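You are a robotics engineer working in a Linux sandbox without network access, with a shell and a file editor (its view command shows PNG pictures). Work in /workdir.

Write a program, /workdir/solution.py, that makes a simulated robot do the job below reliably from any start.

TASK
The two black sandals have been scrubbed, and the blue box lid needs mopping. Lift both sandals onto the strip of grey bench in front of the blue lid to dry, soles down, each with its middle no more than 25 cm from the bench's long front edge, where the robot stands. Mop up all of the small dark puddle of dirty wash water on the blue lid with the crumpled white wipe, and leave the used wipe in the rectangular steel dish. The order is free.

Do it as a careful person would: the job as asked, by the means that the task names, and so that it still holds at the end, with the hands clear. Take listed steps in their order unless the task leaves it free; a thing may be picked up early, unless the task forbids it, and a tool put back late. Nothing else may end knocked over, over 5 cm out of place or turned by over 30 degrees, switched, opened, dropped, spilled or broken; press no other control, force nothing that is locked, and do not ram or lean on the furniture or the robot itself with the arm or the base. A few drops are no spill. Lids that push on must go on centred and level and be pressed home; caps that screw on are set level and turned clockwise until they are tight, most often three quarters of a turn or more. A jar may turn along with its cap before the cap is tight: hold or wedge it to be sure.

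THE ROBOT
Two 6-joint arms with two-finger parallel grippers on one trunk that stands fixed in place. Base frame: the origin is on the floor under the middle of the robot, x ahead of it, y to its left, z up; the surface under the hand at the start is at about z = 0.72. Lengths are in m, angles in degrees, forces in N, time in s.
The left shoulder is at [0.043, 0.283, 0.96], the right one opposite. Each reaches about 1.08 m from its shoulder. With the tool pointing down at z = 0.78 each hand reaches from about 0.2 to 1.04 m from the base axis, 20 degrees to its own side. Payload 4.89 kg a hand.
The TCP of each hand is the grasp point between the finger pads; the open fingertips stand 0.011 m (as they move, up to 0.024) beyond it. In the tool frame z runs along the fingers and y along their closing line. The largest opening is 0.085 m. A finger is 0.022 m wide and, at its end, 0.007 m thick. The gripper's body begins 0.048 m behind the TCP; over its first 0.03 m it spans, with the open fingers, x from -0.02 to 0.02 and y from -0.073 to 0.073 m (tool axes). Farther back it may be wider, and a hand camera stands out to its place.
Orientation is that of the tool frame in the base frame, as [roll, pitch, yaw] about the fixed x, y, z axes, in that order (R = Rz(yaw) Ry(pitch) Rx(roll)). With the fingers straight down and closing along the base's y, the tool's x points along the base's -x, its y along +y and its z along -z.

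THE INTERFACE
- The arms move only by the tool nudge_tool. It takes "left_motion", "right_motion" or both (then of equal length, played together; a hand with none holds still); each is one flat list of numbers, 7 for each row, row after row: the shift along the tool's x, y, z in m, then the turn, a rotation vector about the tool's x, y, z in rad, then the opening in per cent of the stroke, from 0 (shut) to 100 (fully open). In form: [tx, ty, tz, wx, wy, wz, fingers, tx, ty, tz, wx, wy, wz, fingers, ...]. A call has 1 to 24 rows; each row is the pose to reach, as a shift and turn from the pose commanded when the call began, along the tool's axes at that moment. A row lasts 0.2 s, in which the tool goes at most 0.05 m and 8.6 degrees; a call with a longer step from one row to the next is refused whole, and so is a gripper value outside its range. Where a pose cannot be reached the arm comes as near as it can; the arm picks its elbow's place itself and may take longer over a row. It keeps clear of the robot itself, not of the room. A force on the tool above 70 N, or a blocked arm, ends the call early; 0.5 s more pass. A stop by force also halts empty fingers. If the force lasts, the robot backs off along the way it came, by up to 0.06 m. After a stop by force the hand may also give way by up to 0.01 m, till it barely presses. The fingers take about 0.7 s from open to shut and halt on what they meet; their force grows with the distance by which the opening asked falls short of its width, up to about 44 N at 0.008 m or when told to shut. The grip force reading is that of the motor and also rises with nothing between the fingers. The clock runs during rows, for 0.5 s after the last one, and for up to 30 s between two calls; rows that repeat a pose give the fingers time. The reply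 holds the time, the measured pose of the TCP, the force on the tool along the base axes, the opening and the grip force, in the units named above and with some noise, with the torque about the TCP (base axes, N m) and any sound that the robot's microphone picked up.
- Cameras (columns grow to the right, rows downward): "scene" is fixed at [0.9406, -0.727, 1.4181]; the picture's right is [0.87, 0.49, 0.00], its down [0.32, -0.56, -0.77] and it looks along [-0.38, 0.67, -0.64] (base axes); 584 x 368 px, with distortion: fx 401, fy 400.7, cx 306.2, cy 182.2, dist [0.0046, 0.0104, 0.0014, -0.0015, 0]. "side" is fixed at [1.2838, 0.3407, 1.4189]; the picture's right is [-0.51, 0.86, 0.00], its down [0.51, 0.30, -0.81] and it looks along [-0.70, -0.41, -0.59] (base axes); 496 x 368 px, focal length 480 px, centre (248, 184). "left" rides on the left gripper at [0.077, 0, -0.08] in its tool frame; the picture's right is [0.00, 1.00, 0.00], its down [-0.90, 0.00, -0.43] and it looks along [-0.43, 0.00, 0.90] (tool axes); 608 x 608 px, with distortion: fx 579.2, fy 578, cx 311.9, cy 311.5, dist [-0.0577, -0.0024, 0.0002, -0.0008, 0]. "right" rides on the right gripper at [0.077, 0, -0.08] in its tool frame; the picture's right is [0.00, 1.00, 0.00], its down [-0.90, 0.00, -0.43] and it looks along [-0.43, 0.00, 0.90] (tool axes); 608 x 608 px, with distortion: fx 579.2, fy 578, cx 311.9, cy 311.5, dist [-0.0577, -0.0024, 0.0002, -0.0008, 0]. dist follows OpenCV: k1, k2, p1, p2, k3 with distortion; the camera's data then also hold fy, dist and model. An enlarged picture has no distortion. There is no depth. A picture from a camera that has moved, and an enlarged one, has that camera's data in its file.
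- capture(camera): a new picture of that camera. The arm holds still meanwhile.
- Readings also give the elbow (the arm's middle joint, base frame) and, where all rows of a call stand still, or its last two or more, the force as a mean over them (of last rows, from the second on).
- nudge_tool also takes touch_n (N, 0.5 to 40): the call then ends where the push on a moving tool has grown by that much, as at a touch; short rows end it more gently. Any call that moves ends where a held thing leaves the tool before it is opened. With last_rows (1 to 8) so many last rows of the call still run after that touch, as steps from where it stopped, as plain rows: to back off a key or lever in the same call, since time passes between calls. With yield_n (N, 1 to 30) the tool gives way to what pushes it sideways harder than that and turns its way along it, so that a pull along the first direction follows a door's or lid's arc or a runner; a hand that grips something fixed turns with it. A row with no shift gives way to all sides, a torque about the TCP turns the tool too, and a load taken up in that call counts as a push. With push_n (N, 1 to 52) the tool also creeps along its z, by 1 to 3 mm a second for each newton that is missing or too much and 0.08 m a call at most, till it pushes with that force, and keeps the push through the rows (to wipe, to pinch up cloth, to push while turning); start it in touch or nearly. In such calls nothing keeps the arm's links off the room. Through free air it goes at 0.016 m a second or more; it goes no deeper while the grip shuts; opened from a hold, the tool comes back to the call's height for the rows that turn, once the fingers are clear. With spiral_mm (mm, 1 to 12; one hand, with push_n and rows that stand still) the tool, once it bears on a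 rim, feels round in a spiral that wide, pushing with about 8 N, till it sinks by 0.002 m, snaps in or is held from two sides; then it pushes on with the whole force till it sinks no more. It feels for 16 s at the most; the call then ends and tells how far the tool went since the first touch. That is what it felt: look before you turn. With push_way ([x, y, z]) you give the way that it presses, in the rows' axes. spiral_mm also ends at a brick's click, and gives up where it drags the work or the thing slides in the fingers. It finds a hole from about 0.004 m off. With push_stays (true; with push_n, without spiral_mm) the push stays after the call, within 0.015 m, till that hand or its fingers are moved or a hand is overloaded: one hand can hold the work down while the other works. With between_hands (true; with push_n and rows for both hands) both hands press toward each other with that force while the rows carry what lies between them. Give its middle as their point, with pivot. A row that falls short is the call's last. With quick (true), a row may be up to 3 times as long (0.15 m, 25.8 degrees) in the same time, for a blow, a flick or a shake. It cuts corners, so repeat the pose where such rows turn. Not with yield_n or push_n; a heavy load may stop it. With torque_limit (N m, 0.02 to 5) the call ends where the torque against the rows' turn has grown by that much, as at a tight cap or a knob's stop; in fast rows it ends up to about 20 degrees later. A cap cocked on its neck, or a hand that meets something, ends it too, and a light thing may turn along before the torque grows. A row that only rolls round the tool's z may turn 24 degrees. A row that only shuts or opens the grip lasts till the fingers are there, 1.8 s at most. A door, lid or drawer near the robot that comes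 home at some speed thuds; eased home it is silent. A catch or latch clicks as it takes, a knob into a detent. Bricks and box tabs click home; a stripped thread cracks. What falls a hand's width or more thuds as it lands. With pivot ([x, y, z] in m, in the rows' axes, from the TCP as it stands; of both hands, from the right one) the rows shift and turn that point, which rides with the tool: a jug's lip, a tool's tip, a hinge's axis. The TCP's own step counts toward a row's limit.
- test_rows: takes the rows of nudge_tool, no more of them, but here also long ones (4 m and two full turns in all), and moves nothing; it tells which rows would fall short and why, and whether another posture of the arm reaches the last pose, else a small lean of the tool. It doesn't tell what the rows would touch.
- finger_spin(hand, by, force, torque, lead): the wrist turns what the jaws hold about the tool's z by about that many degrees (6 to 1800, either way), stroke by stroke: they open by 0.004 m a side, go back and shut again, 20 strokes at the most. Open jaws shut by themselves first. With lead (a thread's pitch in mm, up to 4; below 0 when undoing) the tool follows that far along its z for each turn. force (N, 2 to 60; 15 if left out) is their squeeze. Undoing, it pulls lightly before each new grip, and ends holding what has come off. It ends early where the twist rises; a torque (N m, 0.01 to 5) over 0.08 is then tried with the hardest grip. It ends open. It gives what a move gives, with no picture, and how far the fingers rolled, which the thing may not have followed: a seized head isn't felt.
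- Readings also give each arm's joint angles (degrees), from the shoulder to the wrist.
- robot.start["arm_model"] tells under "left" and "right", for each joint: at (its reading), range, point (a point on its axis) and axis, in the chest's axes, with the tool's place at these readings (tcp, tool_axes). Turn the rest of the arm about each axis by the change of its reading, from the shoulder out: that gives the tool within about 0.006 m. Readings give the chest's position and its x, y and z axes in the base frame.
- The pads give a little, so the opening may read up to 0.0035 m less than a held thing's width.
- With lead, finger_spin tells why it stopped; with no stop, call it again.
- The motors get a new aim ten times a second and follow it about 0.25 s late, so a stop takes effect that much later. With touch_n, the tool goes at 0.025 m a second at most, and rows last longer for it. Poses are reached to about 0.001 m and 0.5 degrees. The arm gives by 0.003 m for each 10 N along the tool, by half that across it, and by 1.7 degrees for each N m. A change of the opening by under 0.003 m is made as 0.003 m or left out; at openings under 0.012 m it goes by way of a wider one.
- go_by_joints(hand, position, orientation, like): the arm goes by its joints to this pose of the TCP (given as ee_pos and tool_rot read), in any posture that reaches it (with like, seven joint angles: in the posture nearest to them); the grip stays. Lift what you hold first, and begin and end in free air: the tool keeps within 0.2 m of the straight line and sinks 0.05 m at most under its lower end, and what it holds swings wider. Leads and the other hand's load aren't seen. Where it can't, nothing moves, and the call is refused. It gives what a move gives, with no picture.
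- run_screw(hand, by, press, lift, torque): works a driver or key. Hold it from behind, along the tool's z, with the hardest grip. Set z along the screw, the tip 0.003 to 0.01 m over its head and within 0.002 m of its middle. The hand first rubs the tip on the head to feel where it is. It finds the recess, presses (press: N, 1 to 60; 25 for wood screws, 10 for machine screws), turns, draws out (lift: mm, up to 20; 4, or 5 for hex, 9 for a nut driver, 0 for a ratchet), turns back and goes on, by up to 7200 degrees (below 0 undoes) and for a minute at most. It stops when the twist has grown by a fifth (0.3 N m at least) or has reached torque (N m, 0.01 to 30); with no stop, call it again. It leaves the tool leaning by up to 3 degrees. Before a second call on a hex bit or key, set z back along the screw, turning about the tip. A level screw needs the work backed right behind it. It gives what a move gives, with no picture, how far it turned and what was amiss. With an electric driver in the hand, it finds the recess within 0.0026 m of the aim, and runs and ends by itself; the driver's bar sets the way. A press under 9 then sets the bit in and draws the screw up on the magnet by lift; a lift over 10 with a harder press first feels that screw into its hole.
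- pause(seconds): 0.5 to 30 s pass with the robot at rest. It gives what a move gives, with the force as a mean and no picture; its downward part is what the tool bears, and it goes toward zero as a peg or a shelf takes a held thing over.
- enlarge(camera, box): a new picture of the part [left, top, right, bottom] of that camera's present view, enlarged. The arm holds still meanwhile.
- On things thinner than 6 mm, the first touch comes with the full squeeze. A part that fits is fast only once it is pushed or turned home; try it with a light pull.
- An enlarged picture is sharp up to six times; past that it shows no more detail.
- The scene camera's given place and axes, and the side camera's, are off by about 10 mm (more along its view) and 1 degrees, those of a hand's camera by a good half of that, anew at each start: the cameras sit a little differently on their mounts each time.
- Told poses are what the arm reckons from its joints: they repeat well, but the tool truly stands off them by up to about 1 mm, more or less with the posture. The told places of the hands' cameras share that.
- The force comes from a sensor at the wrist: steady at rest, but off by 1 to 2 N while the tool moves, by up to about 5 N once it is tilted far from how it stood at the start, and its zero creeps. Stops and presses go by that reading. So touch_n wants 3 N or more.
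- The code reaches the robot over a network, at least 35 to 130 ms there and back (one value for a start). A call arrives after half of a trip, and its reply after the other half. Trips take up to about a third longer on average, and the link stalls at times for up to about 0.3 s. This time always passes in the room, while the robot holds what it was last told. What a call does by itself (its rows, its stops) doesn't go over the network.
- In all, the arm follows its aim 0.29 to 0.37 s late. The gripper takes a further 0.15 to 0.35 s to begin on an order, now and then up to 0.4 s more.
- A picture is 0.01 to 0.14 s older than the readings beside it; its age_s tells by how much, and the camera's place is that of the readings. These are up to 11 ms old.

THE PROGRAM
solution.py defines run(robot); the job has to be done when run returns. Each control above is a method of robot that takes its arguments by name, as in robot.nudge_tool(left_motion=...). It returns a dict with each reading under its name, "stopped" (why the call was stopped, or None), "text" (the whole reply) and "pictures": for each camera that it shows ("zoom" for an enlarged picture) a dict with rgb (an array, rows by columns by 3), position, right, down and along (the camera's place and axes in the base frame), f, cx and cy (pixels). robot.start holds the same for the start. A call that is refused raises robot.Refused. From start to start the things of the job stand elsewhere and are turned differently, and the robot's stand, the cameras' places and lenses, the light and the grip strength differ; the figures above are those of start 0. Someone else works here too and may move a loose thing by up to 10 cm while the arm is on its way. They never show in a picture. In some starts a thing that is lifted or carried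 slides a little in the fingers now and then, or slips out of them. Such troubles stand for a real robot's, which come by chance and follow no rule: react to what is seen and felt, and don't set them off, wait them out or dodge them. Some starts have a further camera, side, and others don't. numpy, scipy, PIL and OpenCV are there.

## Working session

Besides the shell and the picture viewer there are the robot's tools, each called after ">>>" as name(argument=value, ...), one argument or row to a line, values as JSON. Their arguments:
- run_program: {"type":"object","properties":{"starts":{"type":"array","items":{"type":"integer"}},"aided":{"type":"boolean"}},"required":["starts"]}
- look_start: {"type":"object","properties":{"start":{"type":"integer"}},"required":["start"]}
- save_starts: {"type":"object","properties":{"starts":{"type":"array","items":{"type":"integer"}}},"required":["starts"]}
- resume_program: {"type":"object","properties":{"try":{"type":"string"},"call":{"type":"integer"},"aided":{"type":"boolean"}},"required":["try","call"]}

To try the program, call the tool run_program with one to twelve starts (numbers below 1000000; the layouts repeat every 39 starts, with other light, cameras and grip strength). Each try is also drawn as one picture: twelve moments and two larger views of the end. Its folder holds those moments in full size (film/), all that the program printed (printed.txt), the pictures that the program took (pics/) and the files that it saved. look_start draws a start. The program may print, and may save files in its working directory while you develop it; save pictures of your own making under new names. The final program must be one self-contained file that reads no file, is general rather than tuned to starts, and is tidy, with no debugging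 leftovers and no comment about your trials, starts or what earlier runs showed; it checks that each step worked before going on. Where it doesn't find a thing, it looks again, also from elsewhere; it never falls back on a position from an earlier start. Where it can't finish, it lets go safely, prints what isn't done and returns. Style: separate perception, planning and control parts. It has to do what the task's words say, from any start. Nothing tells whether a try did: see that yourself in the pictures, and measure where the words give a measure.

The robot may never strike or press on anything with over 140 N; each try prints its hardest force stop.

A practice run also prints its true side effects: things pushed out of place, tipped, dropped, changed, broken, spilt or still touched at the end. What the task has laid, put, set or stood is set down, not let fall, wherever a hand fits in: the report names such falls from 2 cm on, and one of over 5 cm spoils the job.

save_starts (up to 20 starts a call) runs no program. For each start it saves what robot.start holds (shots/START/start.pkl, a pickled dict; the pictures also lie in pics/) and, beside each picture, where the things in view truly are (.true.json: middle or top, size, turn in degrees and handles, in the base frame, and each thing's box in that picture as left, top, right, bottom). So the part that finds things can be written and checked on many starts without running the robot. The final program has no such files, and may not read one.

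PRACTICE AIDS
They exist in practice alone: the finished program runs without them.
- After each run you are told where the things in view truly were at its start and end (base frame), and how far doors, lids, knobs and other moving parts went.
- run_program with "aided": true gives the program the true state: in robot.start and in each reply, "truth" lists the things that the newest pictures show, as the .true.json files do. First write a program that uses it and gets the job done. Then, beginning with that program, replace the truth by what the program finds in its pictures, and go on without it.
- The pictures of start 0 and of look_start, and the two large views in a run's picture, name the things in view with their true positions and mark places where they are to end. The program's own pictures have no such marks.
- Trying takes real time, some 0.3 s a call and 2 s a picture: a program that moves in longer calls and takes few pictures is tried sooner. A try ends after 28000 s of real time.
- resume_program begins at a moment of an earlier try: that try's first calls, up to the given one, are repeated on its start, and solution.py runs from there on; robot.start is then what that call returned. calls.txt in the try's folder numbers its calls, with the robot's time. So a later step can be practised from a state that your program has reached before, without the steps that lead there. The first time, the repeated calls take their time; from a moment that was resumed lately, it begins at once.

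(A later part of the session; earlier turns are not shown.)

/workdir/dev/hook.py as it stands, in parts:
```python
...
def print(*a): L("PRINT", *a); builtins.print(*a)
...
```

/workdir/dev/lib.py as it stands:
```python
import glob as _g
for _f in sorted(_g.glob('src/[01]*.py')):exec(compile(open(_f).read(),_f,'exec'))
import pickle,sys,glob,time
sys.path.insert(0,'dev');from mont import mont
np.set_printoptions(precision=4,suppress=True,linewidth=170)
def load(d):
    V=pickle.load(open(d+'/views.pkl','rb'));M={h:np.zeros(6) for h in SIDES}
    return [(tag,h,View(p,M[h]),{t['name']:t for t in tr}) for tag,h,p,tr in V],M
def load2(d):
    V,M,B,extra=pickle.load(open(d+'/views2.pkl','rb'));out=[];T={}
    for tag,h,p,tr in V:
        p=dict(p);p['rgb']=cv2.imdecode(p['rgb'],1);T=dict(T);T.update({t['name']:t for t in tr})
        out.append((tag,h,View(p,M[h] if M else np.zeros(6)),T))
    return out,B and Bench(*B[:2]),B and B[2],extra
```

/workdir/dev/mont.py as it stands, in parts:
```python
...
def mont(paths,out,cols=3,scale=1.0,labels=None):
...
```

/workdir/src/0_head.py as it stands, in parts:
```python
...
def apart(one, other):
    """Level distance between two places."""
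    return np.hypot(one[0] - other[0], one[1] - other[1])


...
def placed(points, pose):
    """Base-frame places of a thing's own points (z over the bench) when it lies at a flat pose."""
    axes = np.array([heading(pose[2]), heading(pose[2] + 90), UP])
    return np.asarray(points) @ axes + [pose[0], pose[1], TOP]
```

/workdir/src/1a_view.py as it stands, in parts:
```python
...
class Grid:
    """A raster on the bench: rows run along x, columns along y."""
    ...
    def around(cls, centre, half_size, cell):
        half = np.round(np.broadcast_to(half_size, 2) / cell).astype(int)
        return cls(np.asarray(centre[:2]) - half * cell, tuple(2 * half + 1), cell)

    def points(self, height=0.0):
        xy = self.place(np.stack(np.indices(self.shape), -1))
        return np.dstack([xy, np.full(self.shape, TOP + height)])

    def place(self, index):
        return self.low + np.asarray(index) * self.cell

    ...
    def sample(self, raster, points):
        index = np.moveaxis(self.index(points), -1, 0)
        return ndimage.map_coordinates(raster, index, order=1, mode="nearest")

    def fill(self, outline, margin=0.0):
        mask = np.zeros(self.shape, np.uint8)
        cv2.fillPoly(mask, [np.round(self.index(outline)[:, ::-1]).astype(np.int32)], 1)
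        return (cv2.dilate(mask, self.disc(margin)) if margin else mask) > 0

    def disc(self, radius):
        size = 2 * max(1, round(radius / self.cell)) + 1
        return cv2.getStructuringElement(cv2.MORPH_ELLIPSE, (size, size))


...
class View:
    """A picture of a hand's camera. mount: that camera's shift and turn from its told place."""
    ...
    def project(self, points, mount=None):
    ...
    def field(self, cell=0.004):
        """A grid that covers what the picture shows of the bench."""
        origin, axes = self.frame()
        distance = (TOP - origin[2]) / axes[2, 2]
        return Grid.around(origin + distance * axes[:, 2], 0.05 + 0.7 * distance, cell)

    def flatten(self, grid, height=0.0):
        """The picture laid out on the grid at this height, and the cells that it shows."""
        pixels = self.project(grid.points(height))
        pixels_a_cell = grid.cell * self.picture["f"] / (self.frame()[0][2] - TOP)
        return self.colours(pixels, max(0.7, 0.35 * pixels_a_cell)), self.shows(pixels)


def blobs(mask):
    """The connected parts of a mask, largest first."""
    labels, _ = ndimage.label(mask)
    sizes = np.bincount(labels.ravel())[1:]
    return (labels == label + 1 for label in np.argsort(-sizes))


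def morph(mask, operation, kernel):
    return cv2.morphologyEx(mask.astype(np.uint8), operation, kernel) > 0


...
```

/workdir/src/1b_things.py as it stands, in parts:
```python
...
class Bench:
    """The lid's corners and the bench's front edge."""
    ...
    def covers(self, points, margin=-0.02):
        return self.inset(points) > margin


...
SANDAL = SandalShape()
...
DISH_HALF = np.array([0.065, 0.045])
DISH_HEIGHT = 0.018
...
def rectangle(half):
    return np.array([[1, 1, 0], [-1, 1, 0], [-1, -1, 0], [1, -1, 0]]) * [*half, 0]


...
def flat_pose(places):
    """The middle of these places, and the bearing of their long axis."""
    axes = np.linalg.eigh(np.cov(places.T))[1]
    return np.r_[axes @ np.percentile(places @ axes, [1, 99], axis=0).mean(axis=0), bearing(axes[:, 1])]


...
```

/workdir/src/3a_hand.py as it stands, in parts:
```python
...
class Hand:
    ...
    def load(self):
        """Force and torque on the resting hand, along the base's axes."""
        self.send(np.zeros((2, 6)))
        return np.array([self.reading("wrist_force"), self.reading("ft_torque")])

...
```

View /workdir/view/a.png

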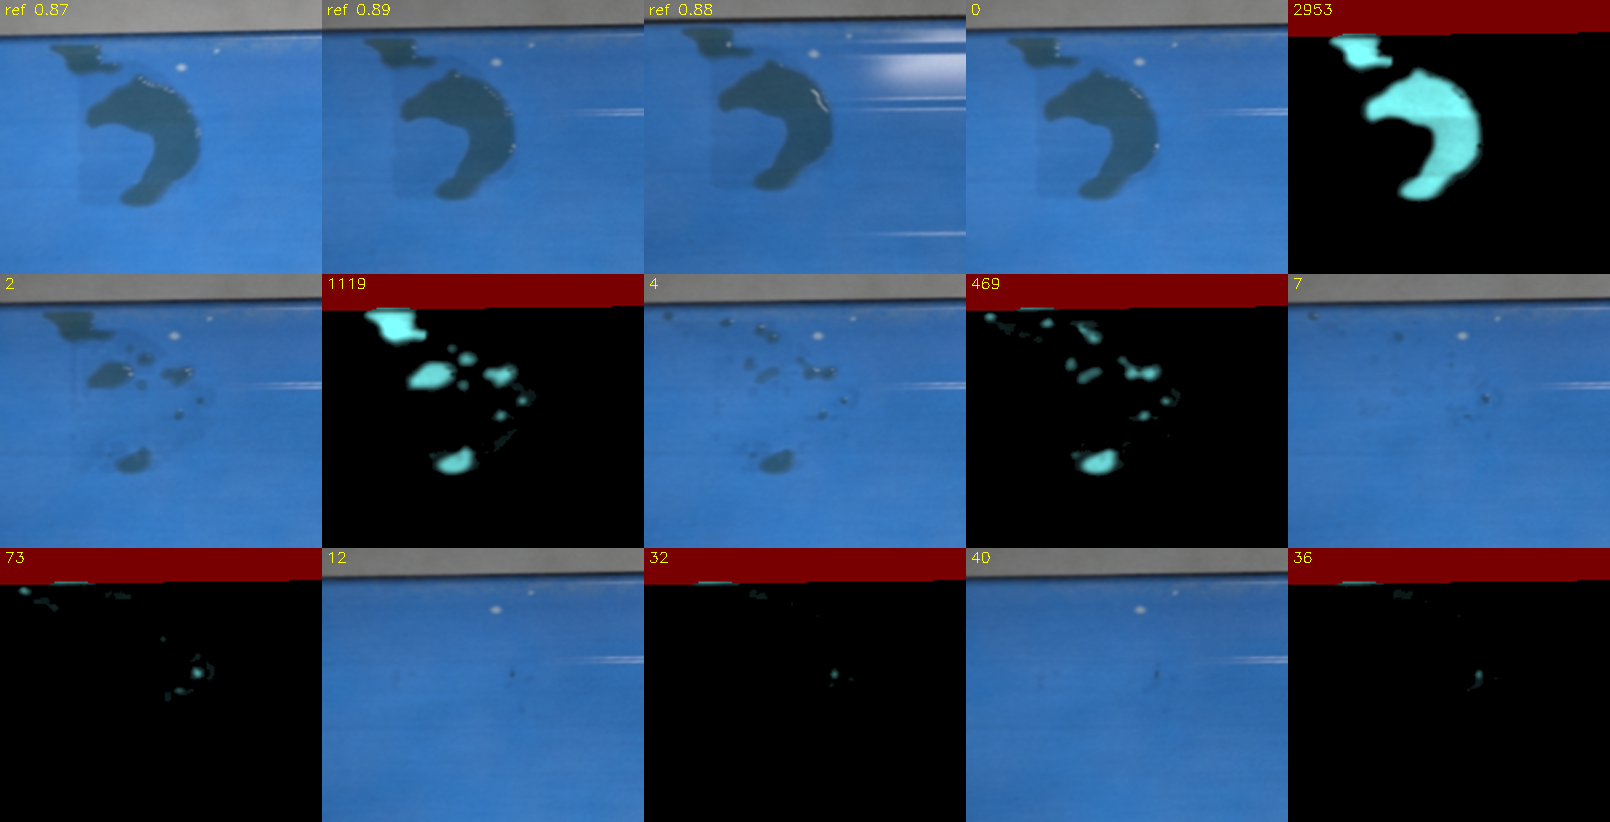

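```bash
cd /workdir; sed -n 1,75p runs/034_start17/log.txt | cut -c1-230
```

```text
  48.3 fit_mount [-0.0049 -0.0013  0.0014 -0.0007  0.002  -0.0051]  cpu 0.2
  69.3 fit_mount None  cpu 0.5
  69.3 things [0.254 0.246 0.   ] [0.6825 0.1235] ['ERR [31.7 71.9] dyaw 0.4 tilt 0 z 0.76', 'ERR [-1.5  1.7] dyaw -0.2 tilt 0 z 0.76'] dish ERR [0.4 1.9] dyaw 0.0 tilt 0 z 0.729 wipe [ 0.7549 -0.2973 83.9494] ERR [ -4.1 -12.3] dy
  85.7 inspect_sandal [  0.6965   0.2495 267.5648   1.    ] ERR [-5.5 10.5] dyaw -0.4 tilt 0 z 0.76 cpu 0.9
  85.7 plan_lift ['left -55,-1 T-180 t-5', ([  0.424,   0.36 , 180.   ])]  cpu 0.1
  90.6 inspect_sandal [  0.6958   0.2489 267.7677   0.8652] ERR [-6.2  9.9] dyaw -0.2 tilt 0 z 0.76 cpu 1.1
  96.8    #53 left [0.6967, 0.3073, 0.7609] F [-0.2, -0.4, 0.3] w 0.0851 0.0 {'touch_n': 6}  S[0.702 0.239 -92 t0 f0] 
  97.8    #54 left [0.6968, 0.3074, 0.761] F [-0.7, 0.0, -0.1] w 0.0851 0.1   S[0.702 0.239 -92 t0 f0] 
  99.3    #55 left [0.6998, 0.3067, 0.7484] F [1.4, 1.2, 9.6] w 0.0865 2.1   S[0.702 0.239 -92 t0 f-1] 
 100.4    #56 left [0.6998, 0.3066, 0.7474] F [1.6, 1.9, 8.4] w 0.0865 2.4   S[0.702 0.239 -92 t0 f-2] 
 101.2    #57 left [0.6973, 0.3082, 0.7672] F [-0.3, -0.5, -0.3] w 0.0851 0.0   S[0.702 0.239 -92 t0 f0] 
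 102.2    #58 left [0.7002, 0.3077, 0.7616] F [-0.4, -0.7, -0.6] w 0.0851 0.1 {'touch_n': 6}  S[0.702 0.239 -92 t0 f0] 
 103.3    #59 left [0.6999, 0.3074, 0.7617] F [0.6, -0.6, -1.1] w 0.0851 0.2   S[0.702 0.239 -92 t0 f0] 
 104.7    #60 left [0.7021, 0.3067, 0.7478] F [2.7, 1.4, 8.7] w 0.0868 3.1   S[0.701 0.239 -92 t0 f-1] 
 105.8    #61 left [0.7014, 0.3064, 0.7471] F [1.2, 1.5, 7.8] w 0.0865 2.7   S[0.700 0.239 -92 t0 f-1] 
 106.5    #62 left [0.7001, 0.3077, 0.7671] F [-0.2, -0.7, -0.4] w 0.0851 0.0   S[0.700 0.239 -92 t0 f0] stopped in row 1 (left hand): the held thing left the tool; the commanded pose is now the measured one
 107.5    #63 left [0.7011, 0.3079, 0.761] F [-1.0, -0.6, 0.4] w 0.0851 0.1 {'touch_n': 6}  S[0.700 0.239 -92 t0 f0] 
 108.5    #64 left [0.7011, 0.3079, 0.7611] F [-1.2, -0.4, 0.3] w 0.0851 0.0   S[0.700 0.239 -92 t0 f0] 
 110.0    #65 left [0.7003, 0.3055, 0.7428] F [-0.4, -0.9, 0.3] w 0.0851 0.1   S[0.700 0.239 -92 t0 f0] 
 111.1    #66 left [0.7004, 0.3056, 0.7428] F [-0.6, -0.9, 0.2] w 0.0851 0.0   S[0.700 0.239 -92 t0 f0] 
 113.3    #67 left [0.7008, 0.3053, 0.745] F [-1.2, 0.0, 6.3] w 0.0591 36.1   S[0.700 0.236 -92 t0 f0] 
 114.5    #68 left [0.697, 0.306, 0.7703] F [-1.0, -0.3, -2.1] w 0.0584 31.4   S[0.697 0.237 -91 t0 f23] 
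 115.6    #69 left [0.6969, 0.3058, 0.7707] F [-0.6, -0.4, -1.8] w 0.0584 31.5   S[0.697 0.237 -91 t0 f24] 
 126.6    #70 left [0.4805, 0.3625, 0.7737] F [-0.1, -0.2, -2.2] w 0.0584 31.2 {'touch_n': 12}  S[0.411 0.360 -179 t0 f28] 
 128.8    #71 left [0.4811, 0.3625, 0.7453] F [0.5, -0.1, -0.9] w 0.0584 31.9 {'touch_n': 12}  S[0.412 0.360 -179 t0 f0] stopped in row 5 (left hand): the force on the tool changed by as much as was asked; the commanded pose now l
 130.2    #72 left [0.4811, 0.3625, 0.7452] F [0.0, -0.3, -0.4] w 0.0851 0.1   S[0.412 0.360 -179 t0 f0] 
 134.8 inspect_sandal [  0.4241   0.367  181.4123   1.    ] ERR [12.1  7. ] dyaw 0.4 tilt 0 z 0.76 cpu 1.3
 141.9 inspect_sandal [  0.9127  -0.0374 119.0697  -0.9797] ERR [-0.3  0.6] dyaw 0.1 tilt 0 z 0.76 cpu 0.7
 141.9 plan_lift None  cpu 0.0
 141.9 plan_tow ['right -113,19 T-40 t10', ([  0.892,  -0.059, 104.07 ])]  cpu 1.5
 154.6    #82 right [0.9493, -0.1508, 0.7597] F [-0.2, 0.3, -0.1] w 0.0851 0.0 {'touch_n': 6}  S[0.913 -0.038 119 t0 f0] 
 155.7    #83 right [0.9494, -0.1508, 0.7597] F [-0.2, 0.4, -0.2] w 0.0851 0.1   S[0.913 -0.038 119 t0 f0] 
 157.2    #84 right [0.9511, -0.1472, 0.7424] F [-0.3, 0.7, -0.2] w 0.0851 0.1   S[0.913 -0.038 119 t0 f0] 
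 158.2    #85 right [0.9511, -0.1472, 0.7425] F [-0.2, 0.8, -0.3] w 0.0851 0.0   S[0.913 -0.038 119 t0 f0] 
 160.2    #86 right [0.9505, -0.1475, 0.7432] F [-0.6, -0.1, -0.3] w 0.0584 30.7   S[0.923 -0.025 112 t0 f0] stopped in row 2 (right hand): the held thing left the tool; the commanded pose is now the measured one
 161.2    #87 right [0.9506, -0.1469, 0.7446] F [-4.7, 0.2, 5.4] w 0.0521 31.9   S[0.922 -0.026 112 t0 f0] 
 162.1    #88 right [0.9507, -0.1479, 0.7453] F [-0.8, 0.7, -1.1] w 0.0502 31.2   S[0.924 -0.027 112 t0 f0] 
 165.9    #89 right [0.8994, -0.1739, 0.7483] F [-0.4, -0.2, -1.6] w 0.0488 34.0 {'touch_n': 12}  S[0.907 -0.050 96 t1 f-1] 
 166.8    #90 right [0.8998, -0.1742, 0.7451] F [-0.3, -2.1, 1.8] w 0.0488 34.0 {'touch_n': 12}  S[0.907 -0.050 96 t0 f0] 
 168.3    #91 right [0.8991, -0.1739, 0.7442] F [-0.4, -0.5, 0.2] w 0.0848 0.0   S[0.907 -0.050 96 t0 f0] 
 173.8 inspect_sandal [ 0.9065 -0.0485 95.8349 -0.9665] ERR [-0.5  1.5] dyaw -0.2 tilt 0 z 0.76 cpu 0.8
 175.5 inspect_sandal [ 0.9069 -0.049  95.9559 -1.    ] ERR [-0.1  1. ] dyaw -0.0 tilt 0 z 0.76 cpu 0.8
 175.5 plan_lift ['right -55,1 T0 t5', ([  0.424,   0.14 , 180.   ])]  cpu 0.1
 182.6    #99 right [0.9116, -0.1074, 0.761] F [0.3, -0.2, -0.4] w 0.0848 0.1 {'touch_n': 6}  S[0.907 -0.050 96 t0 f0] 
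 183.7    #100 right [0.9116, -0.1072, 0.7613] F [0.2, -0.1, -0.5] w 0.0848 0.1   S[0.907 -0.050 96 t0 f0] 
 185.1    #101 right [0.9103, -0.1058, 0.7481] F [-2.3, -1.5, 10.1] w 0.0865 4.4   S[0.907 -0.050 96 t0 f-1] 
 186.2    #102 right [0.9105, -0.1055, 0.7464] F [-1.2, -1.1, 8.5] w 0.0865 4.9   S[0.907 -0.050 96 t0 f-2] 
 187.1    #103 right [0.9108, -0.1069, 0.7677] F [0.4, 0.1, 0.1] w 0.0848 0.1   S[0.907 -0.050 96 t0 f0] stopped in row 1 (right hand): the held thing left the tool; the commanded pose is now the measured one
 188.1    #104 right [0.9085, -0.1068, 0.7612] F [-0.6, 0.0, -0.1] w 0.0848 0.0 {'touch_n': 6}  S[0.907 -0.050 96 t0 f0] 
 189.2    #105 right [0.9085, -0.1068, 0.7613] F [-0.4, 0.1, -0.2] w 0.0848 0.1   S[0.907 -0.050 96 t0 f0] 
 190.6    #106 right [0.9087, -0.1058, 0.7422] F [-0.7, -1.0, -0.1] w 0.0851 1.2   S[0.906 -0.050 95 t0 f0] 
 191.7    #107 right [0.9087, -0.1057, 0.7422] F [0.2, 0.0, -0.3] w 0.0848 0.5   S[0.906 -0.050 95 t0 f0] 
 193.6    #108 right [0.9088, -0.106, 0.7455] F [0.1, 0.0, 6.2] w 0.0604 32.1   S[0.906 -0.048 95 t0 f0] 
 195.1    #109 right [0.9113, -0.1058, 0.7703] F [-0.3, 0.0, -2.3] w 0.0587 30.8   S[0.908 -0.048 95 t0 f24] 
 196.2    #110 right [0.9112, -0.1058, 0.77] F [-0.3, -0.2, -2.3] w 0.0587 30.4   S[0.908 -0.048 95 t0 f24] 
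 212.5    #111 right [0.5225, -0.0854, 0.7739] F [0.2, 0.4, -2.3] w 0.0587 31.1 {'touch_n': 12}  S[0.483 -0.043 135 t0 f27] 
 222.9    #112 right [0.4792, 0.1387, 0.7726] F [-1.0, 0.0, -2.7] w 0.0587 30.5 {'touch_n': 12}  S[0.421 0.141 179 t0 f25] 
 224.8    #113 right [0.4798, 0.1385, 0.7459] F [-1.0, -0.1, 3.0] w 0.0591 31.4 {'touch_n': 12}  S[0.422 0.141 179 t0 f0] 
 226.6    #114 right [0.4798, 0.1383, 0.7459] F [-0.3, -0.2, 0.7] w 0.0851 0.1   S[0.422 0.141 179 t0 f0] 
 237.8 inspect_sandal [  0.4336   0.1482 179.0864  -0.9924] ERR [11.6  7.2] dyaw 0.1 tilt 0 z 0.76 cpu 1.5
 237.8 dry_sandals True  cpu 9.2
 246.0 find_dishes [(np.float32(0.61), 'ERR [-0.5  0.9] dyaw 0.0 tilt 0 z 0.729'), (np.float32(0.6), 'ERR [-0.6  0.9] dyaw 0.0 tilt 0 z 0.729')]
 249.3 wipes_in [[([ 0.7555, -0.2955, 85.7089]), np.float64(0.0132), np.True_]]  cpu 0.0
 249.3 inspect_wipe [ 0.7555 -0.2955 85.7089] ERR [ -3.5 -10.5] dyaw 85.7 tilt None z 0.731 cpu 0.1
 249.3 plan_pinch [Pose(position=([ 0.7555, -0.2955,  0.788 ]), yaw=np.float64(-4.291127366562719), tilt=0.0), 100]  cpu 0.0
 251.1 wipes_in [[([ 0.7602, -0.3062, 77.2591]), np.float64(0.014943999999999999), np.False_]]  cpu 0.0
 252.3    #127 right [0.7557, -0.2953, 0.7749] F [0.5, 0.3, -0.1] w 0.0851 0.2   W[0.759 -0.285 0.731 lo0 top30] 
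 255.1    #128 right [0.7569, -0.296, 0.7323] F [0.2, -0.9, 1.6] w 0.0851 0.5 {'touch_n': 4}  W[0.763 -0.284 0.730 lo0 top33] stopped in row 11 (right hand): the force on the tool changed by as much as was asked; the commanded pos
 258.5    #129 right [0.7559, -0.2954, 0.7452] F [0.5, 0.8, 4.5] w 0.002 38.0 {'push_n': 4}  W[0.759 -0.292 0.736 lo0 top48] 
 259.8    #130 right [0.7555, -0.2961, 0.7863] F [0.7, -0.3, -0.9] w 0.002 37.6   W[0.758 -0.292 0.773 lo28 top89] 
 259.8 plan_carry_height 0.068  cpu 0.0
 262.7    #131 right [0.6824, -0.046, 0.7882] F [0.2, -0.7, -0.4] w 0.002 37.9   W[0.685 -0.042 0.775 lo30 top91] 
 269.3 plan_carry_height 0.135  cpu 0.0
 271.4    #138 right [0.6827, -0.0466, 0.7877] F [-0.3, -0.1, 0.2] w 0.002 37.5   W[0.686 -0.043 0.774 lo29 top90] 
 273.8 wet 2953 max 1.00 clarity 0.89
```

```bash
cd /workdir; cat > dev/w2.py <<'E'
exec(open('dev/lib.py').read())
d=sys.argv[1]
V,bench,cl,ex=load2(d);g=Grid.around(ex[0][2],(.11,.14),.001)
ims=[];lab=[]
for i in map(int,sys.argv[2:]):
    tag,h,v,T=V[i]
    ims.append(v.flatten(g)[0][...,::-1].clip(0,255).astype(np.uint8));lab.append('%d %s %s'%(i,h,tag[:12]))
mont(ims,'view/a.png',6,1,lab)
E
python3 dev/w2.py runs/034_start17 1 7 8 9 10 11 12 13 14 15 16 17 18 19 20 21 22 23
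```

```text
(no output)
```

View /workdir/view/a.png

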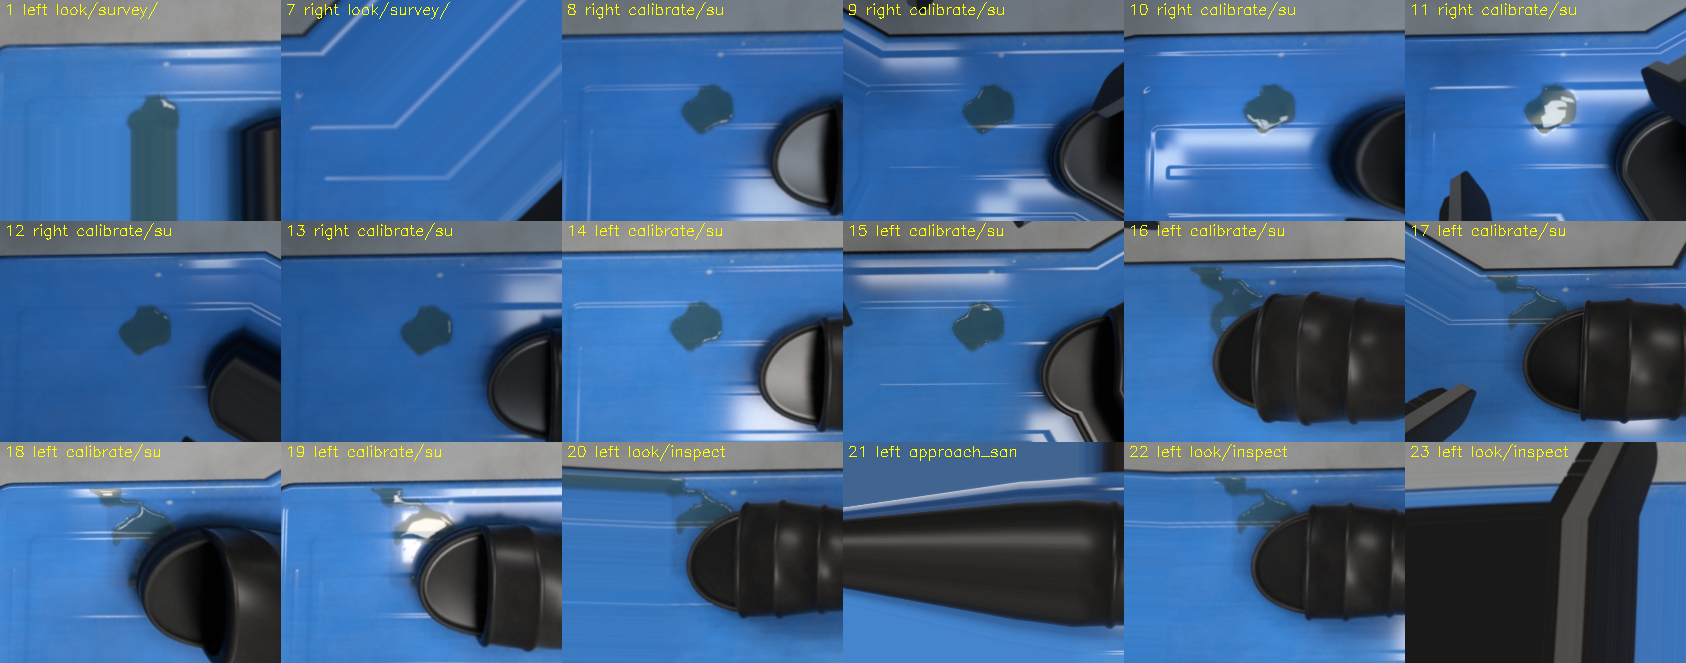

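```bash
cd /workdir; cat > dev/mkwipes.py <<'E'
import pickle,sys,numpy as np,glob
out={}
for s in (4,6,15,21,10,14,23,25):
    V,M,B,extra=pickle.load(open(f'runs/034_start{s}/views2.pkl','rb'))
    T={};rows=[];first=extra[0][0]
    for i,(tag,h,p,tr) in enumerate(V):
        T=dict(T);T.update({t['name']:t for t in tr})
        if i<8 or (i>=first and not tag.startswith('wetness') and 'sandal' not in tag): rows.append((i,tag,h,p,T))
    rows=rows[:8+34]
    print(s,len(V),first,[(r[0],r[1].split('/')[-1][:9]) for r in rows[8:]])
    out[s]=(rows,M,B,extra[0][2])
pickle.dump(out,open('dev/wipes.pkl','wb'))
E
python3 dev/mkwipes.py; ls -la dev/wipes.pkl
```

```text
4 308 42 [(44, 'inspect_d'), (45, 'inspect_w'), (46, 'inspect_w'), (47, 'inspect_w'), (48, 'search'), (49, 'search'), (50, 'search'), (51, 'search'), (52, 'search'), (53, 'search'), (54, 'search'), (55, 'search'), (56, 'inspect_d'), (57, 'inspect_w'), (58, 'inspect_w'), (59, 'inspect_w'), (60, 'search'), (61, 'search'), (62, 'search'), (63, 'search'), (64, 'search'), (65, 'search'), (66, 'search'), (67, 'search'), (68, 'inspect_d'), (69, 'inspect_w'), (70, 'inspect_w'), (71, 'inspect_w'), (72, 'search'), (73, 'search'), (74, 'search'), (75, 'search'), (76, 'search'), (77, 'search')]
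6 308 39 [(42, 'inspect_d'), (43, 'inspect_w'), (44, 'inspect_w'), (45, 'inspect_w'), (46, 'search'), (47, 'search'), (48, 'search'), (49, 'search'), (50, 'search'), (51, 'search'), (52, 'search'), (53, 'search'), (54, 'inspect_d'), (55, 'inspect_w'), (56, 'inspect_w'), (57, 'inspect_w'), (58, 'search'), (59, 'search'), (60, 'search'), (61, 'search'), (62, 'search'), (63, 'search'), (64, 'search'), (65, 'search'), (66, 'inspect_d'), (67, 'inspect_w'), (68, 'inspect_w'), (69, 'inspect_w'), (70, 'search'), (71, 'search'), (72, 'search'), (73, 'search'), (74, 'search'), (75, 'search')]
15 171 36 [(48, 'inspect_d'), (49, 'inspect_d'), (50, 'inspect_w'), (51, 'inspect_w'), (52, 'inspect_w'), (53, 'search'), (54, 'search'), (55, 'search'), (56, 'search'), (57, 'search'), (58, 'search'), (59, 'search'), (60, 'search'), (61, 'inspect_d'), (62, 'inspect_w'), (63, 'inspect_w'), (64, 'inspect_w'), (65, 'search'), (66, 'search'), (67, 'search'), (68, 'search'), (69, 'search'), (70, 'search'), (71, 'search'), (72, 'search'), (73, 'inspect_d'), (74, 'inspect_w'), (75, 'inspect_w'), (76, 'inspect_w'), (77, 'search'), (78, 'search'), (79, 'search'), (80, 'search'), (81, 'search')]
21 75 39 [(41, 'inspect_d'), (42, 'inspect_w'), (43, 'inspect_w'), (44, 'inspect_w'), (45, 'search'), (46, 'search'), (47, 'search'), (48, 'search'), (49, 'search'), (50, 'search'), (51, 'search'), (52, 'search'), (53, 'inspect_d'), (54, 'inspect_w'), (55, 'inspect_w'), (56, 'inspect_w'), (57, 'mop_puddl'), (58, 'inspect_d'), (59, 'inspect_w'), (60, 'inspect_w'), (72, 'inspect_d')]
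10 62 36 [(49, 'inspect_d'), (50, 'inspect_d'), (51, 'stow_wipe'), (52, 'inspect_d'), (53, 'inspect_d'), (54, 'stow_wipe'), (55, 'inspect_d'), (56, 'inspect_d'), (57, 'stow_wipe'), (58, 'inspect_d'), (59, 'inspect_d')]
14 58 36 [(47, 'inspect_d'), (48, 'inspect_d'), (49, 'stow_wipe'), (50, 'inspect_d'), (51, 'inspect_d'), (52, 'inspect_d'), (53, 'stow_wipe'), (54, 'inspect_d'), (55, 'inspect_d')]
23 64 33 [(46, 'inspect_d'), (47, 'inspect_d'), (48, 'inspect_d'), (49, 'search'), (50, 'search'), (51, 'search'), (52, 'search'), (53, 'search'), (54, 'search'), (55, 'search'), (56, 'search'), (57, 'inspect_d'), (58, 'inspect_d'), (59, 'stow_wipe'), (60, 'inspect_d'), (61, 'inspect_d')]
25 54 36 [(47, 'inspect_d'), (48, 'inspect_d'), (49, 'stow_wipe'), (50, 'inspect_d'), (51, 'inspect_d')]
-rw-r--r-- 1 agent agent 109980787 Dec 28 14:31 dev/wipes.pkl
```

```bash
cd /workdir; cat >> dev/lib.py <<'E'
def wipe_sets():
    for s,(rows,M,B,puddle) in pickle.load(open('dev/wipes.pkl','rb')).items():
        def gen(rows=rows,M=M):
            for i,tag,h,p,T in rows:
                p=dict(p);p['rgb']=cv2.imdecode(p['rgb'],1)
                yield i,tag,h,View(p,M[h]),T
        yield s,gen,Bench(*B[:2]),puddle
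E
cat > dev/w3.py <<'E'
exec(open('dev/lib.py').read())
want={4:(45,46,47),6:(43,44,45),15:(50,51,52),21:(42,43,44)}
ims=[];lab=[]
for s,gen,bench,puddle in wipe_sets():
    for i,tag,h,v,T in gen():
        if i in want.get(s,()):
            im=v.picture['rgb'][...,::-1].copy();p=v.project(np.array(T['white wipe']['centre']))
            cv2.circle(im,tuple(p.astype(int)),4,(0,0,255),-1)
            ims.append(im);lab.append(f'{s}:{i}')
mont(ims,'view/a.png',4,.66,lab)
E
python3 dev/w3.py
```

```text
(no output)
```

View /workdir/view/a.png

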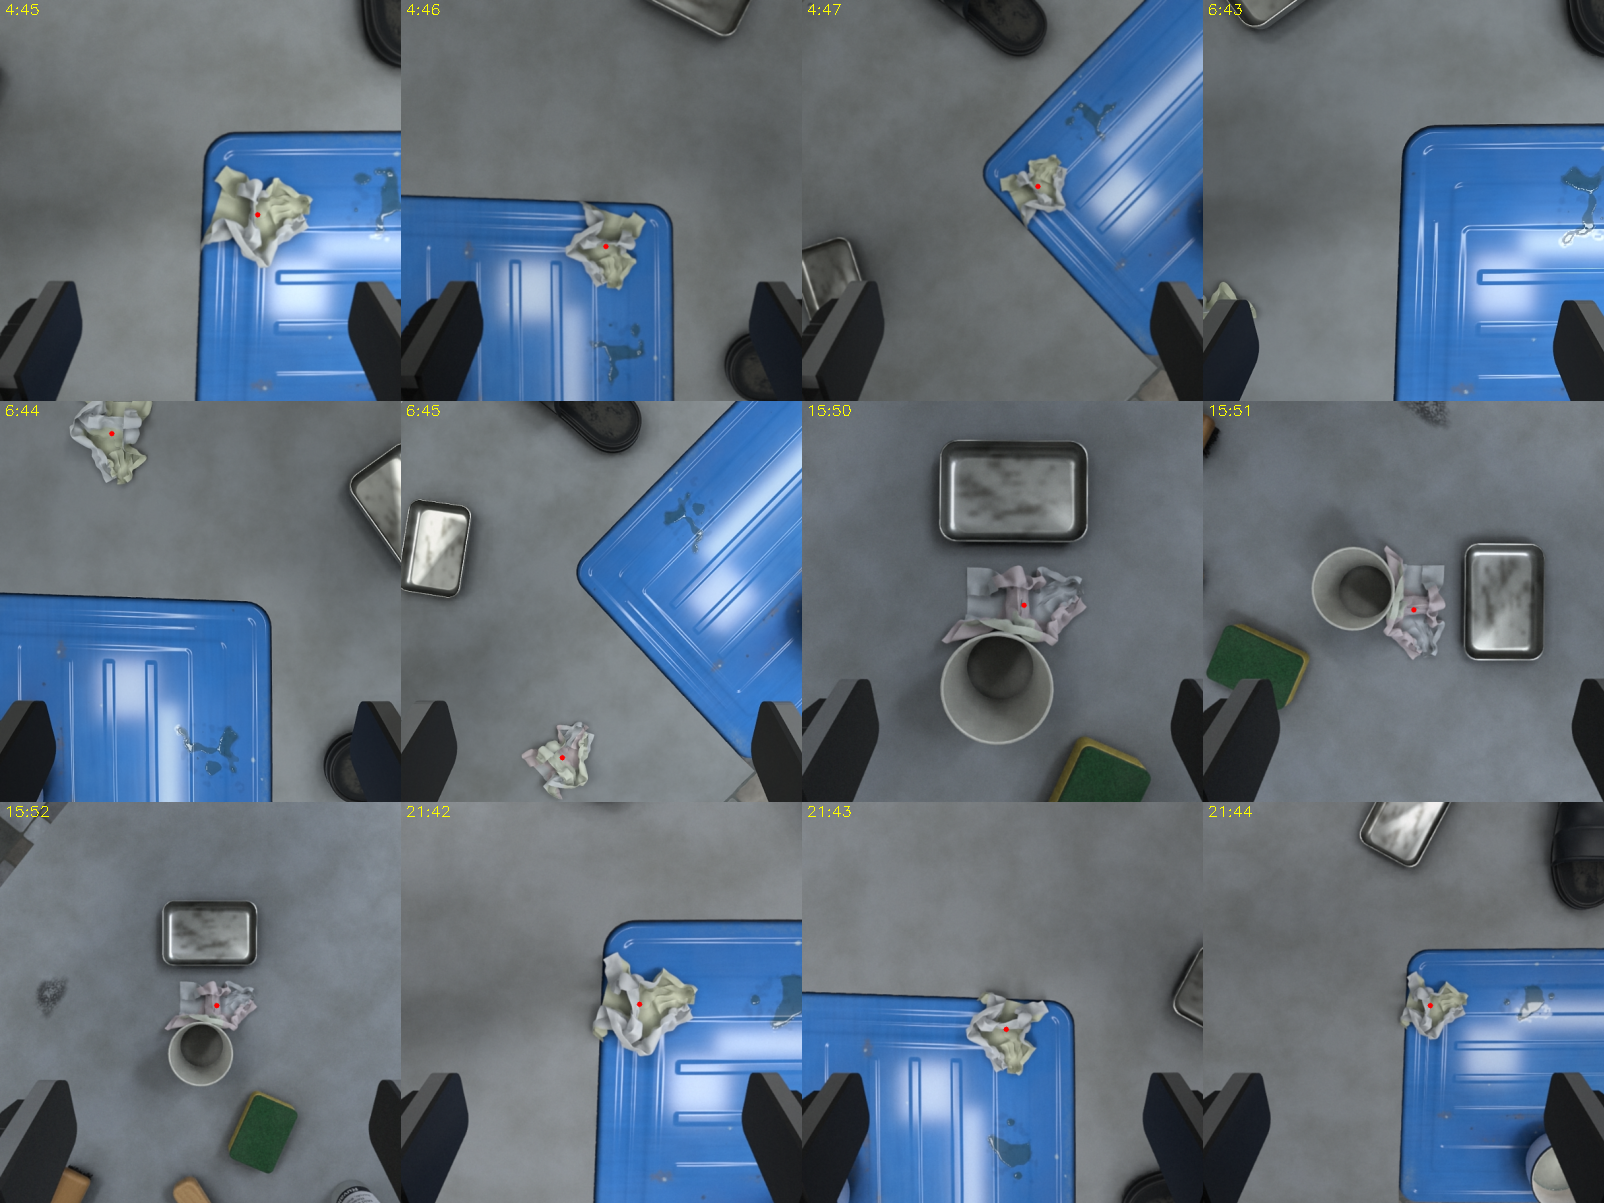

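```bash
cd /workdir; cat > dev/w4.py <<'E'
exec(open('dev/lib.py').read())
def crumple(view,grid):
    image, shown = view.flatten(grid, DISH_HEIGHT)
    colour = np.log(image + 10)
    light = cv2.GaussianBlur(colour[...,1],(0,0),0.7)
    slope = (cv2.Sobel(light, -1, 0, 1) + 1j * cv2.Sobel(light, -1, 1, 0)) / 8
    pale = shown & (np.ptp(colour,axis=-1)<0.35) & (image[...,1]>0.5*np.median(image[shown][:,1]))
    pale = ndimage.binary_erosion(pale,iterations=1)
    edges = slope**2/(abs(slope)**2+0.03**2)*pale
    s=0.012/grid.cell
    B=lambda a:cv2.GaussianBlur(a.astype(np.float32),(0,0),s)
    return B(abs(edges))-np.hypot(B(edges.real),B(edges.imag)),image,shown
want={4:(45,46,47,49,52,55),6:(43,44,45,50,51,52),15:(50,51,52,57,58,59),21:(42,43,44)}
ims=[];lab=[]
for s,gen,bench,puddle in wipe_sets():
    for i,tag,h,v,T in gen():
        if i in want.get(s,()):
            g=v.field(0.001);c,im,sh=crumple(v,g)
            w=g.sample(c,np.array(T['white wipe']['centre'])[None])[0]
            o=im[...,::-1].clip(0,255)*sh[...,None]*.6;o[...,2]+=np.clip((c-.08)/.25,0,1)*255*(c>.08)
            ims.append(cv2.resize(o.clip(0,255).astype(np.uint8),(270,270),interpolation=cv2.INTER_AREA));lab.append(f'{s}:{i} {w:.2f} {c.max():.2f}')
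mont(ims,'view/a.png',6,1,lab)
E
python3 dev/w4.py
```

```text
(no output)
```

View /workdir/view/a.png

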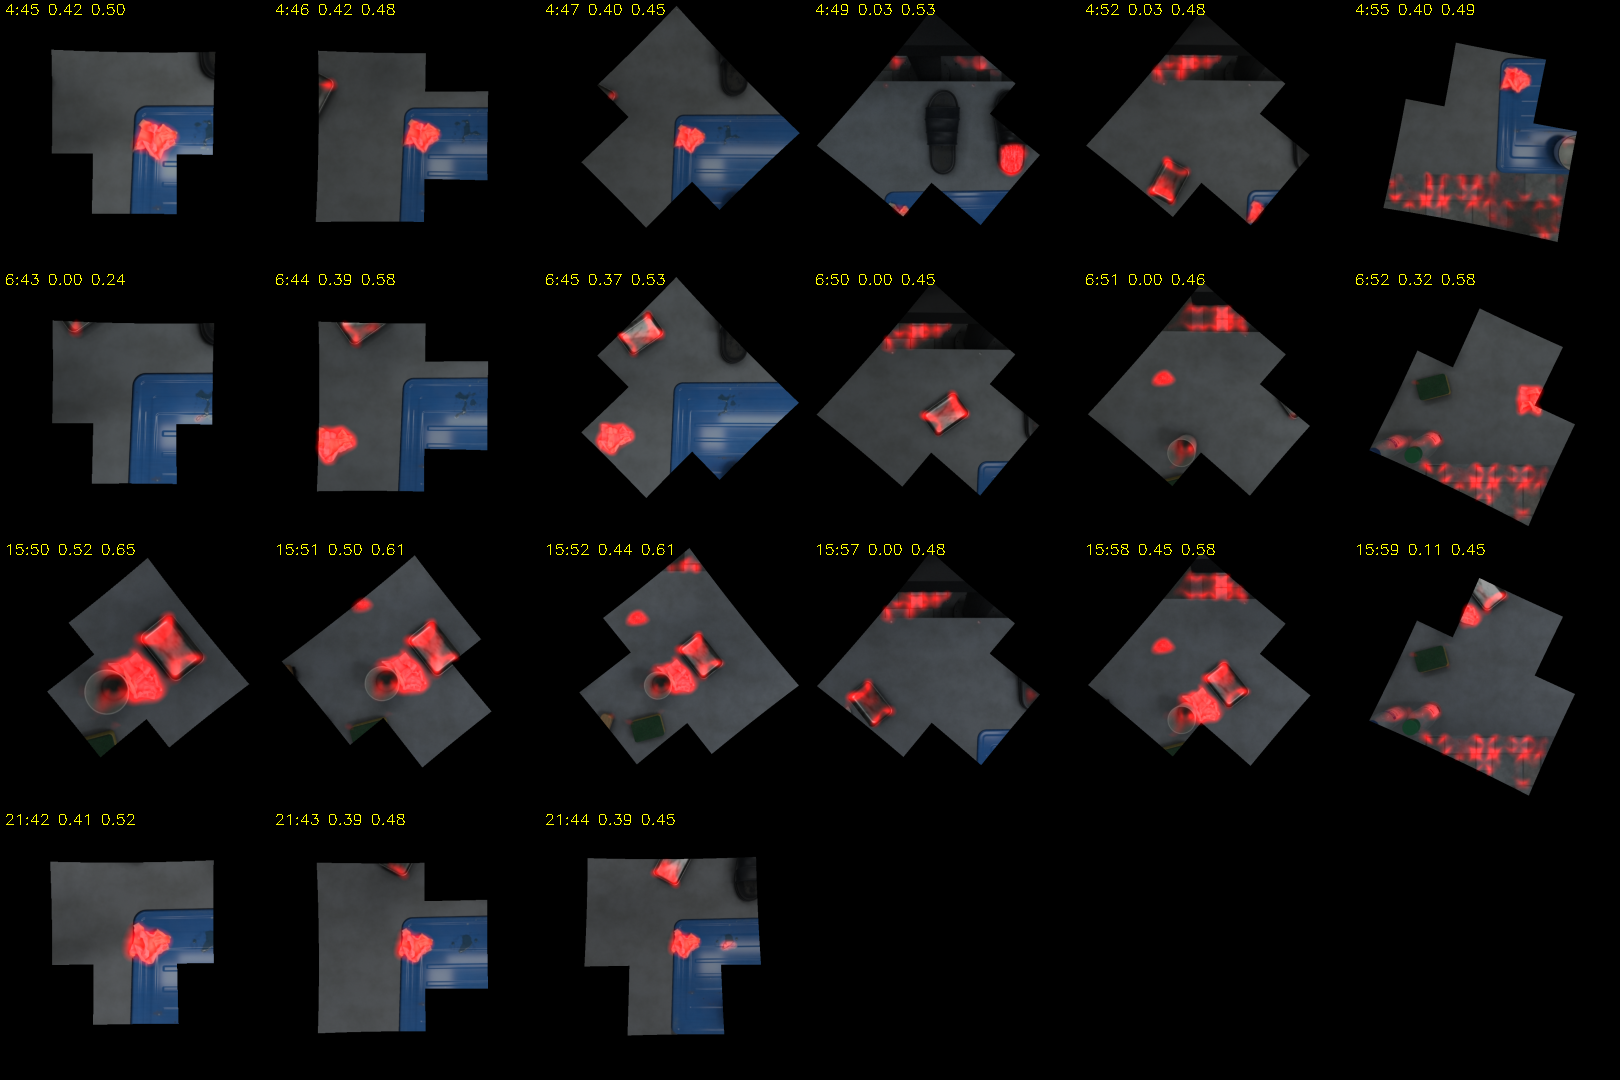

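```bash
cd /workdir; cat > dev/w5.py <<'E'
exec(open('dev/lib.py').read())
def find_crumpled(view, bench, outlines):
    grid = view.field(0.001)
    image, shown = view.flatten(grid, DISH_HEIGHT)
    colour = np.log(image + 10)
    pale = shown & (np.ptp(colour, axis=-1) < 0.35) & (image[..., 1] > 0.5 * np.median(image[shown][:, 1]))
    pale &= bench.covers(grid.points(), 0.01)
    for outline in outlines:
        pale &= ~grid.fill(outline, 0.012)
    light = cv2.GaussianBlur(colour[..., 1], (0, 0), 0.7)
    slope = (cv2.Sobel(light, -1, 0, 1) + 1j * cv2.Sobel(light, -1, 1, 0)) / 8
    edges = slope**2/(abs(slope)**2+0.03**2)*ndimage.binary_erosion(pale)
    total, along, across = (cv2.GaussianBlur(part, (0, 0), 0.012 / grid.cell) for part in (abs(edges), edges.real, edges.imag))
    crumpled = ndimage.binary_fill_holes(total - np.hypot(along, across) > THR)
    found = []
    for thing in itertools.islice(blobs(crumpled), 3):
        area = thing.sum() * grid.cell ** 2
        if area > 0.0008:
            found.append((flat_pose(grid.place(np.argwhere(thing))), area, shown[morph(thing, cv2.MORPH_DILATE, grid.disc(0.008))].all()))
    return found
THR=float(sys.argv[1])
def outl(T):
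    o=[placed(SANDAL.outline,(*T[n]['centre'][:2],T[n]['yaw'])) for n in T if 'sandal' in n]
    d=T.get('steel dish for used swabs')
    return o+([placed(rectangle(DISH_HALF),(*d['centre'][:2],d['yaw']))] if d else [])
if __name__=='__main__':
  for s,gen,bench,puddle in wipe_sets():
    good=[];bad=[];T0={}
    for i,tag,h,v,T in gen():
        T0={**T0,**T}
        if i<8 and s not in(4,6,15,21):continue
        for p,a,w in find_crumpled(v,bench,outl(T)):
            c=T['white wipe']['centre'] if 'white wipe' in T else [9,9]
            e=apart(p,c)
            (good if e<.07 else bad).append('%d:%.0f%s/%.0f'%(i,a*1e4,'w' if w else '',e*1e3) if e<.07 else '%d:%.0f@%.2f,%.2f'%(i,a*1e4,*p[:2]))
    print(s,'GOOD',*good);print('   BAD',*bad)
E
time python3 dev/w5.py 0.2
```

```text
4 GOOD 6:89w/6 7:71/6 45:53w/3 46:51w/1 47:50w/1 51:51w/4 52:17/34 55:48w/1 58:22/20 61:23/24 63:48/1 67:48w/2 71:37/16 73:13/30 75:49w/3 76:14/33
   BAD 2:61@0.88,0.40 3:52@0.89,0.38 3:18@0.94,0.27 5:18@0.39,-0.64 6:10@0.91,-0.60 48:11@0.54,0.54 50:60@0.88,0.40 50:18@0.95,0.22 51:56@0.89,0.39 51:18@0.94,0.27 53:18@0.39,-0.64 54:8@0.91,-0.60 60:8@0.54,0.55 62:60@0.88,0.40 62:18@0.95,0.22 63:18@0.94,0.27 66:9@0.91,-0.60 71:27@0.93,0.27 74:61@0.88,0.40 75:51@0.89,0.38 75:18@0.94,0.27 77:18@0.39,-0.64
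6 GOOD 6:104w/6 7:87/5 44:68/10 45:78/5 52:57/22 53:63/9 64:81w/6 65:78w/3 69:48/18
   BAD 2:60@0.88,0.40 3:59@0.89,0.39 3:18@0.94,0.26 5:20@0.40,-0.64 6:9@0.91,-0.61 46:11@0.54,0.54 48:61@0.89,0.40 48:15@0.95,0.22 49:61@0.89,0.39 49:18@0.94,0.26 51:20@0.40,-0.64 52:9@0.91,-0.60 58:9@0.54,0.55 60:62@0.88,0.40 60:19@0.95,0.22 61:26@0.89,0.36 61:18@0.94,0.27 64:10@0.91,-0.61 69:22@0.93,0.28 72:61@0.88,0.40 73:59@0.89,0.39 73:18@0.94,0.26 75:20@0.40,-0.64
15 GOOD 6:99w/6 7:80/6 48:85w/9 49:87w/8 50:85w/8 51:84w/8 52:82w/8 58:90/11 59:28/32 61:92w/14 70:91w/13 71:74/3 73:86w/7
   BAD 2:61@0.88,0.40 3:57@0.89,0.39 3:18@0.94,0.26 5:20@0.40,-0.64 6:10@0.91,-0.60 51:9@0.41,-0.63 52:19@0.40,-0.64 53:8@0.54,0.54 55:60@0.88,0.40 55:19@0.95,0.22 56:58@0.89,0.39 56:18@0.94,0.27 58:20@0.40,-0.64 59:11@0.91,-0.60 67:61@0.88,0.40 67:17@0.95,0.22 68:20@0.89,0.36 68:18@0.94,0.27 71:11@0.91,-0.60 79:61@0.88,0.40 80:55@0.89,0.39 80:18@0.94,0.27
21 GOOD 5:13/37 6:95w/5 7:62w/26 42:56w/1 43:54w/0 44:53w/1 48:51/4 49:28/20 52:52w/4 54:58w/1 55:54w/1 56:53w/1 57:49w/6 59:55w/2 60:53w/1
   BAD 2:65@0.89,0.35 3:63@0.89,0.34 3:19@0.94,0.21 5:20@0.40,-0.69 6:14@0.92,-0.66 45:10@0.54,0.50 47:64@0.89,0.34 47:17@0.95,0.16 48:61@0.89,0.34 48:18@0.94,0.21 50:20@0.40,-0.69 51:14@0.92,-0.66
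10 GOOD 49:28w/25 50:27w/27 51:19w/27 52:27w/27 53:25w/31 55:24w/31 56:23w/30 58:24w/29
   BAD
14 GOOD 47:32w/30 48:33/28 49:30w/25 50:34w/27
   BAD
23 GOOD
   BAD 49:24@0.57,0.57 51:55@0.93,0.44 52:21@0.92,0.43 52:14@1.00,0.32 53:9@0.44,-0.58 54:18@0.44,-0.60 55:11@0.98,-0.68 55:8@0.96,-0.55
25 GOOD
   BAD
real	0m38.697s
user	0m36.516s
sys	0m2.954s
```

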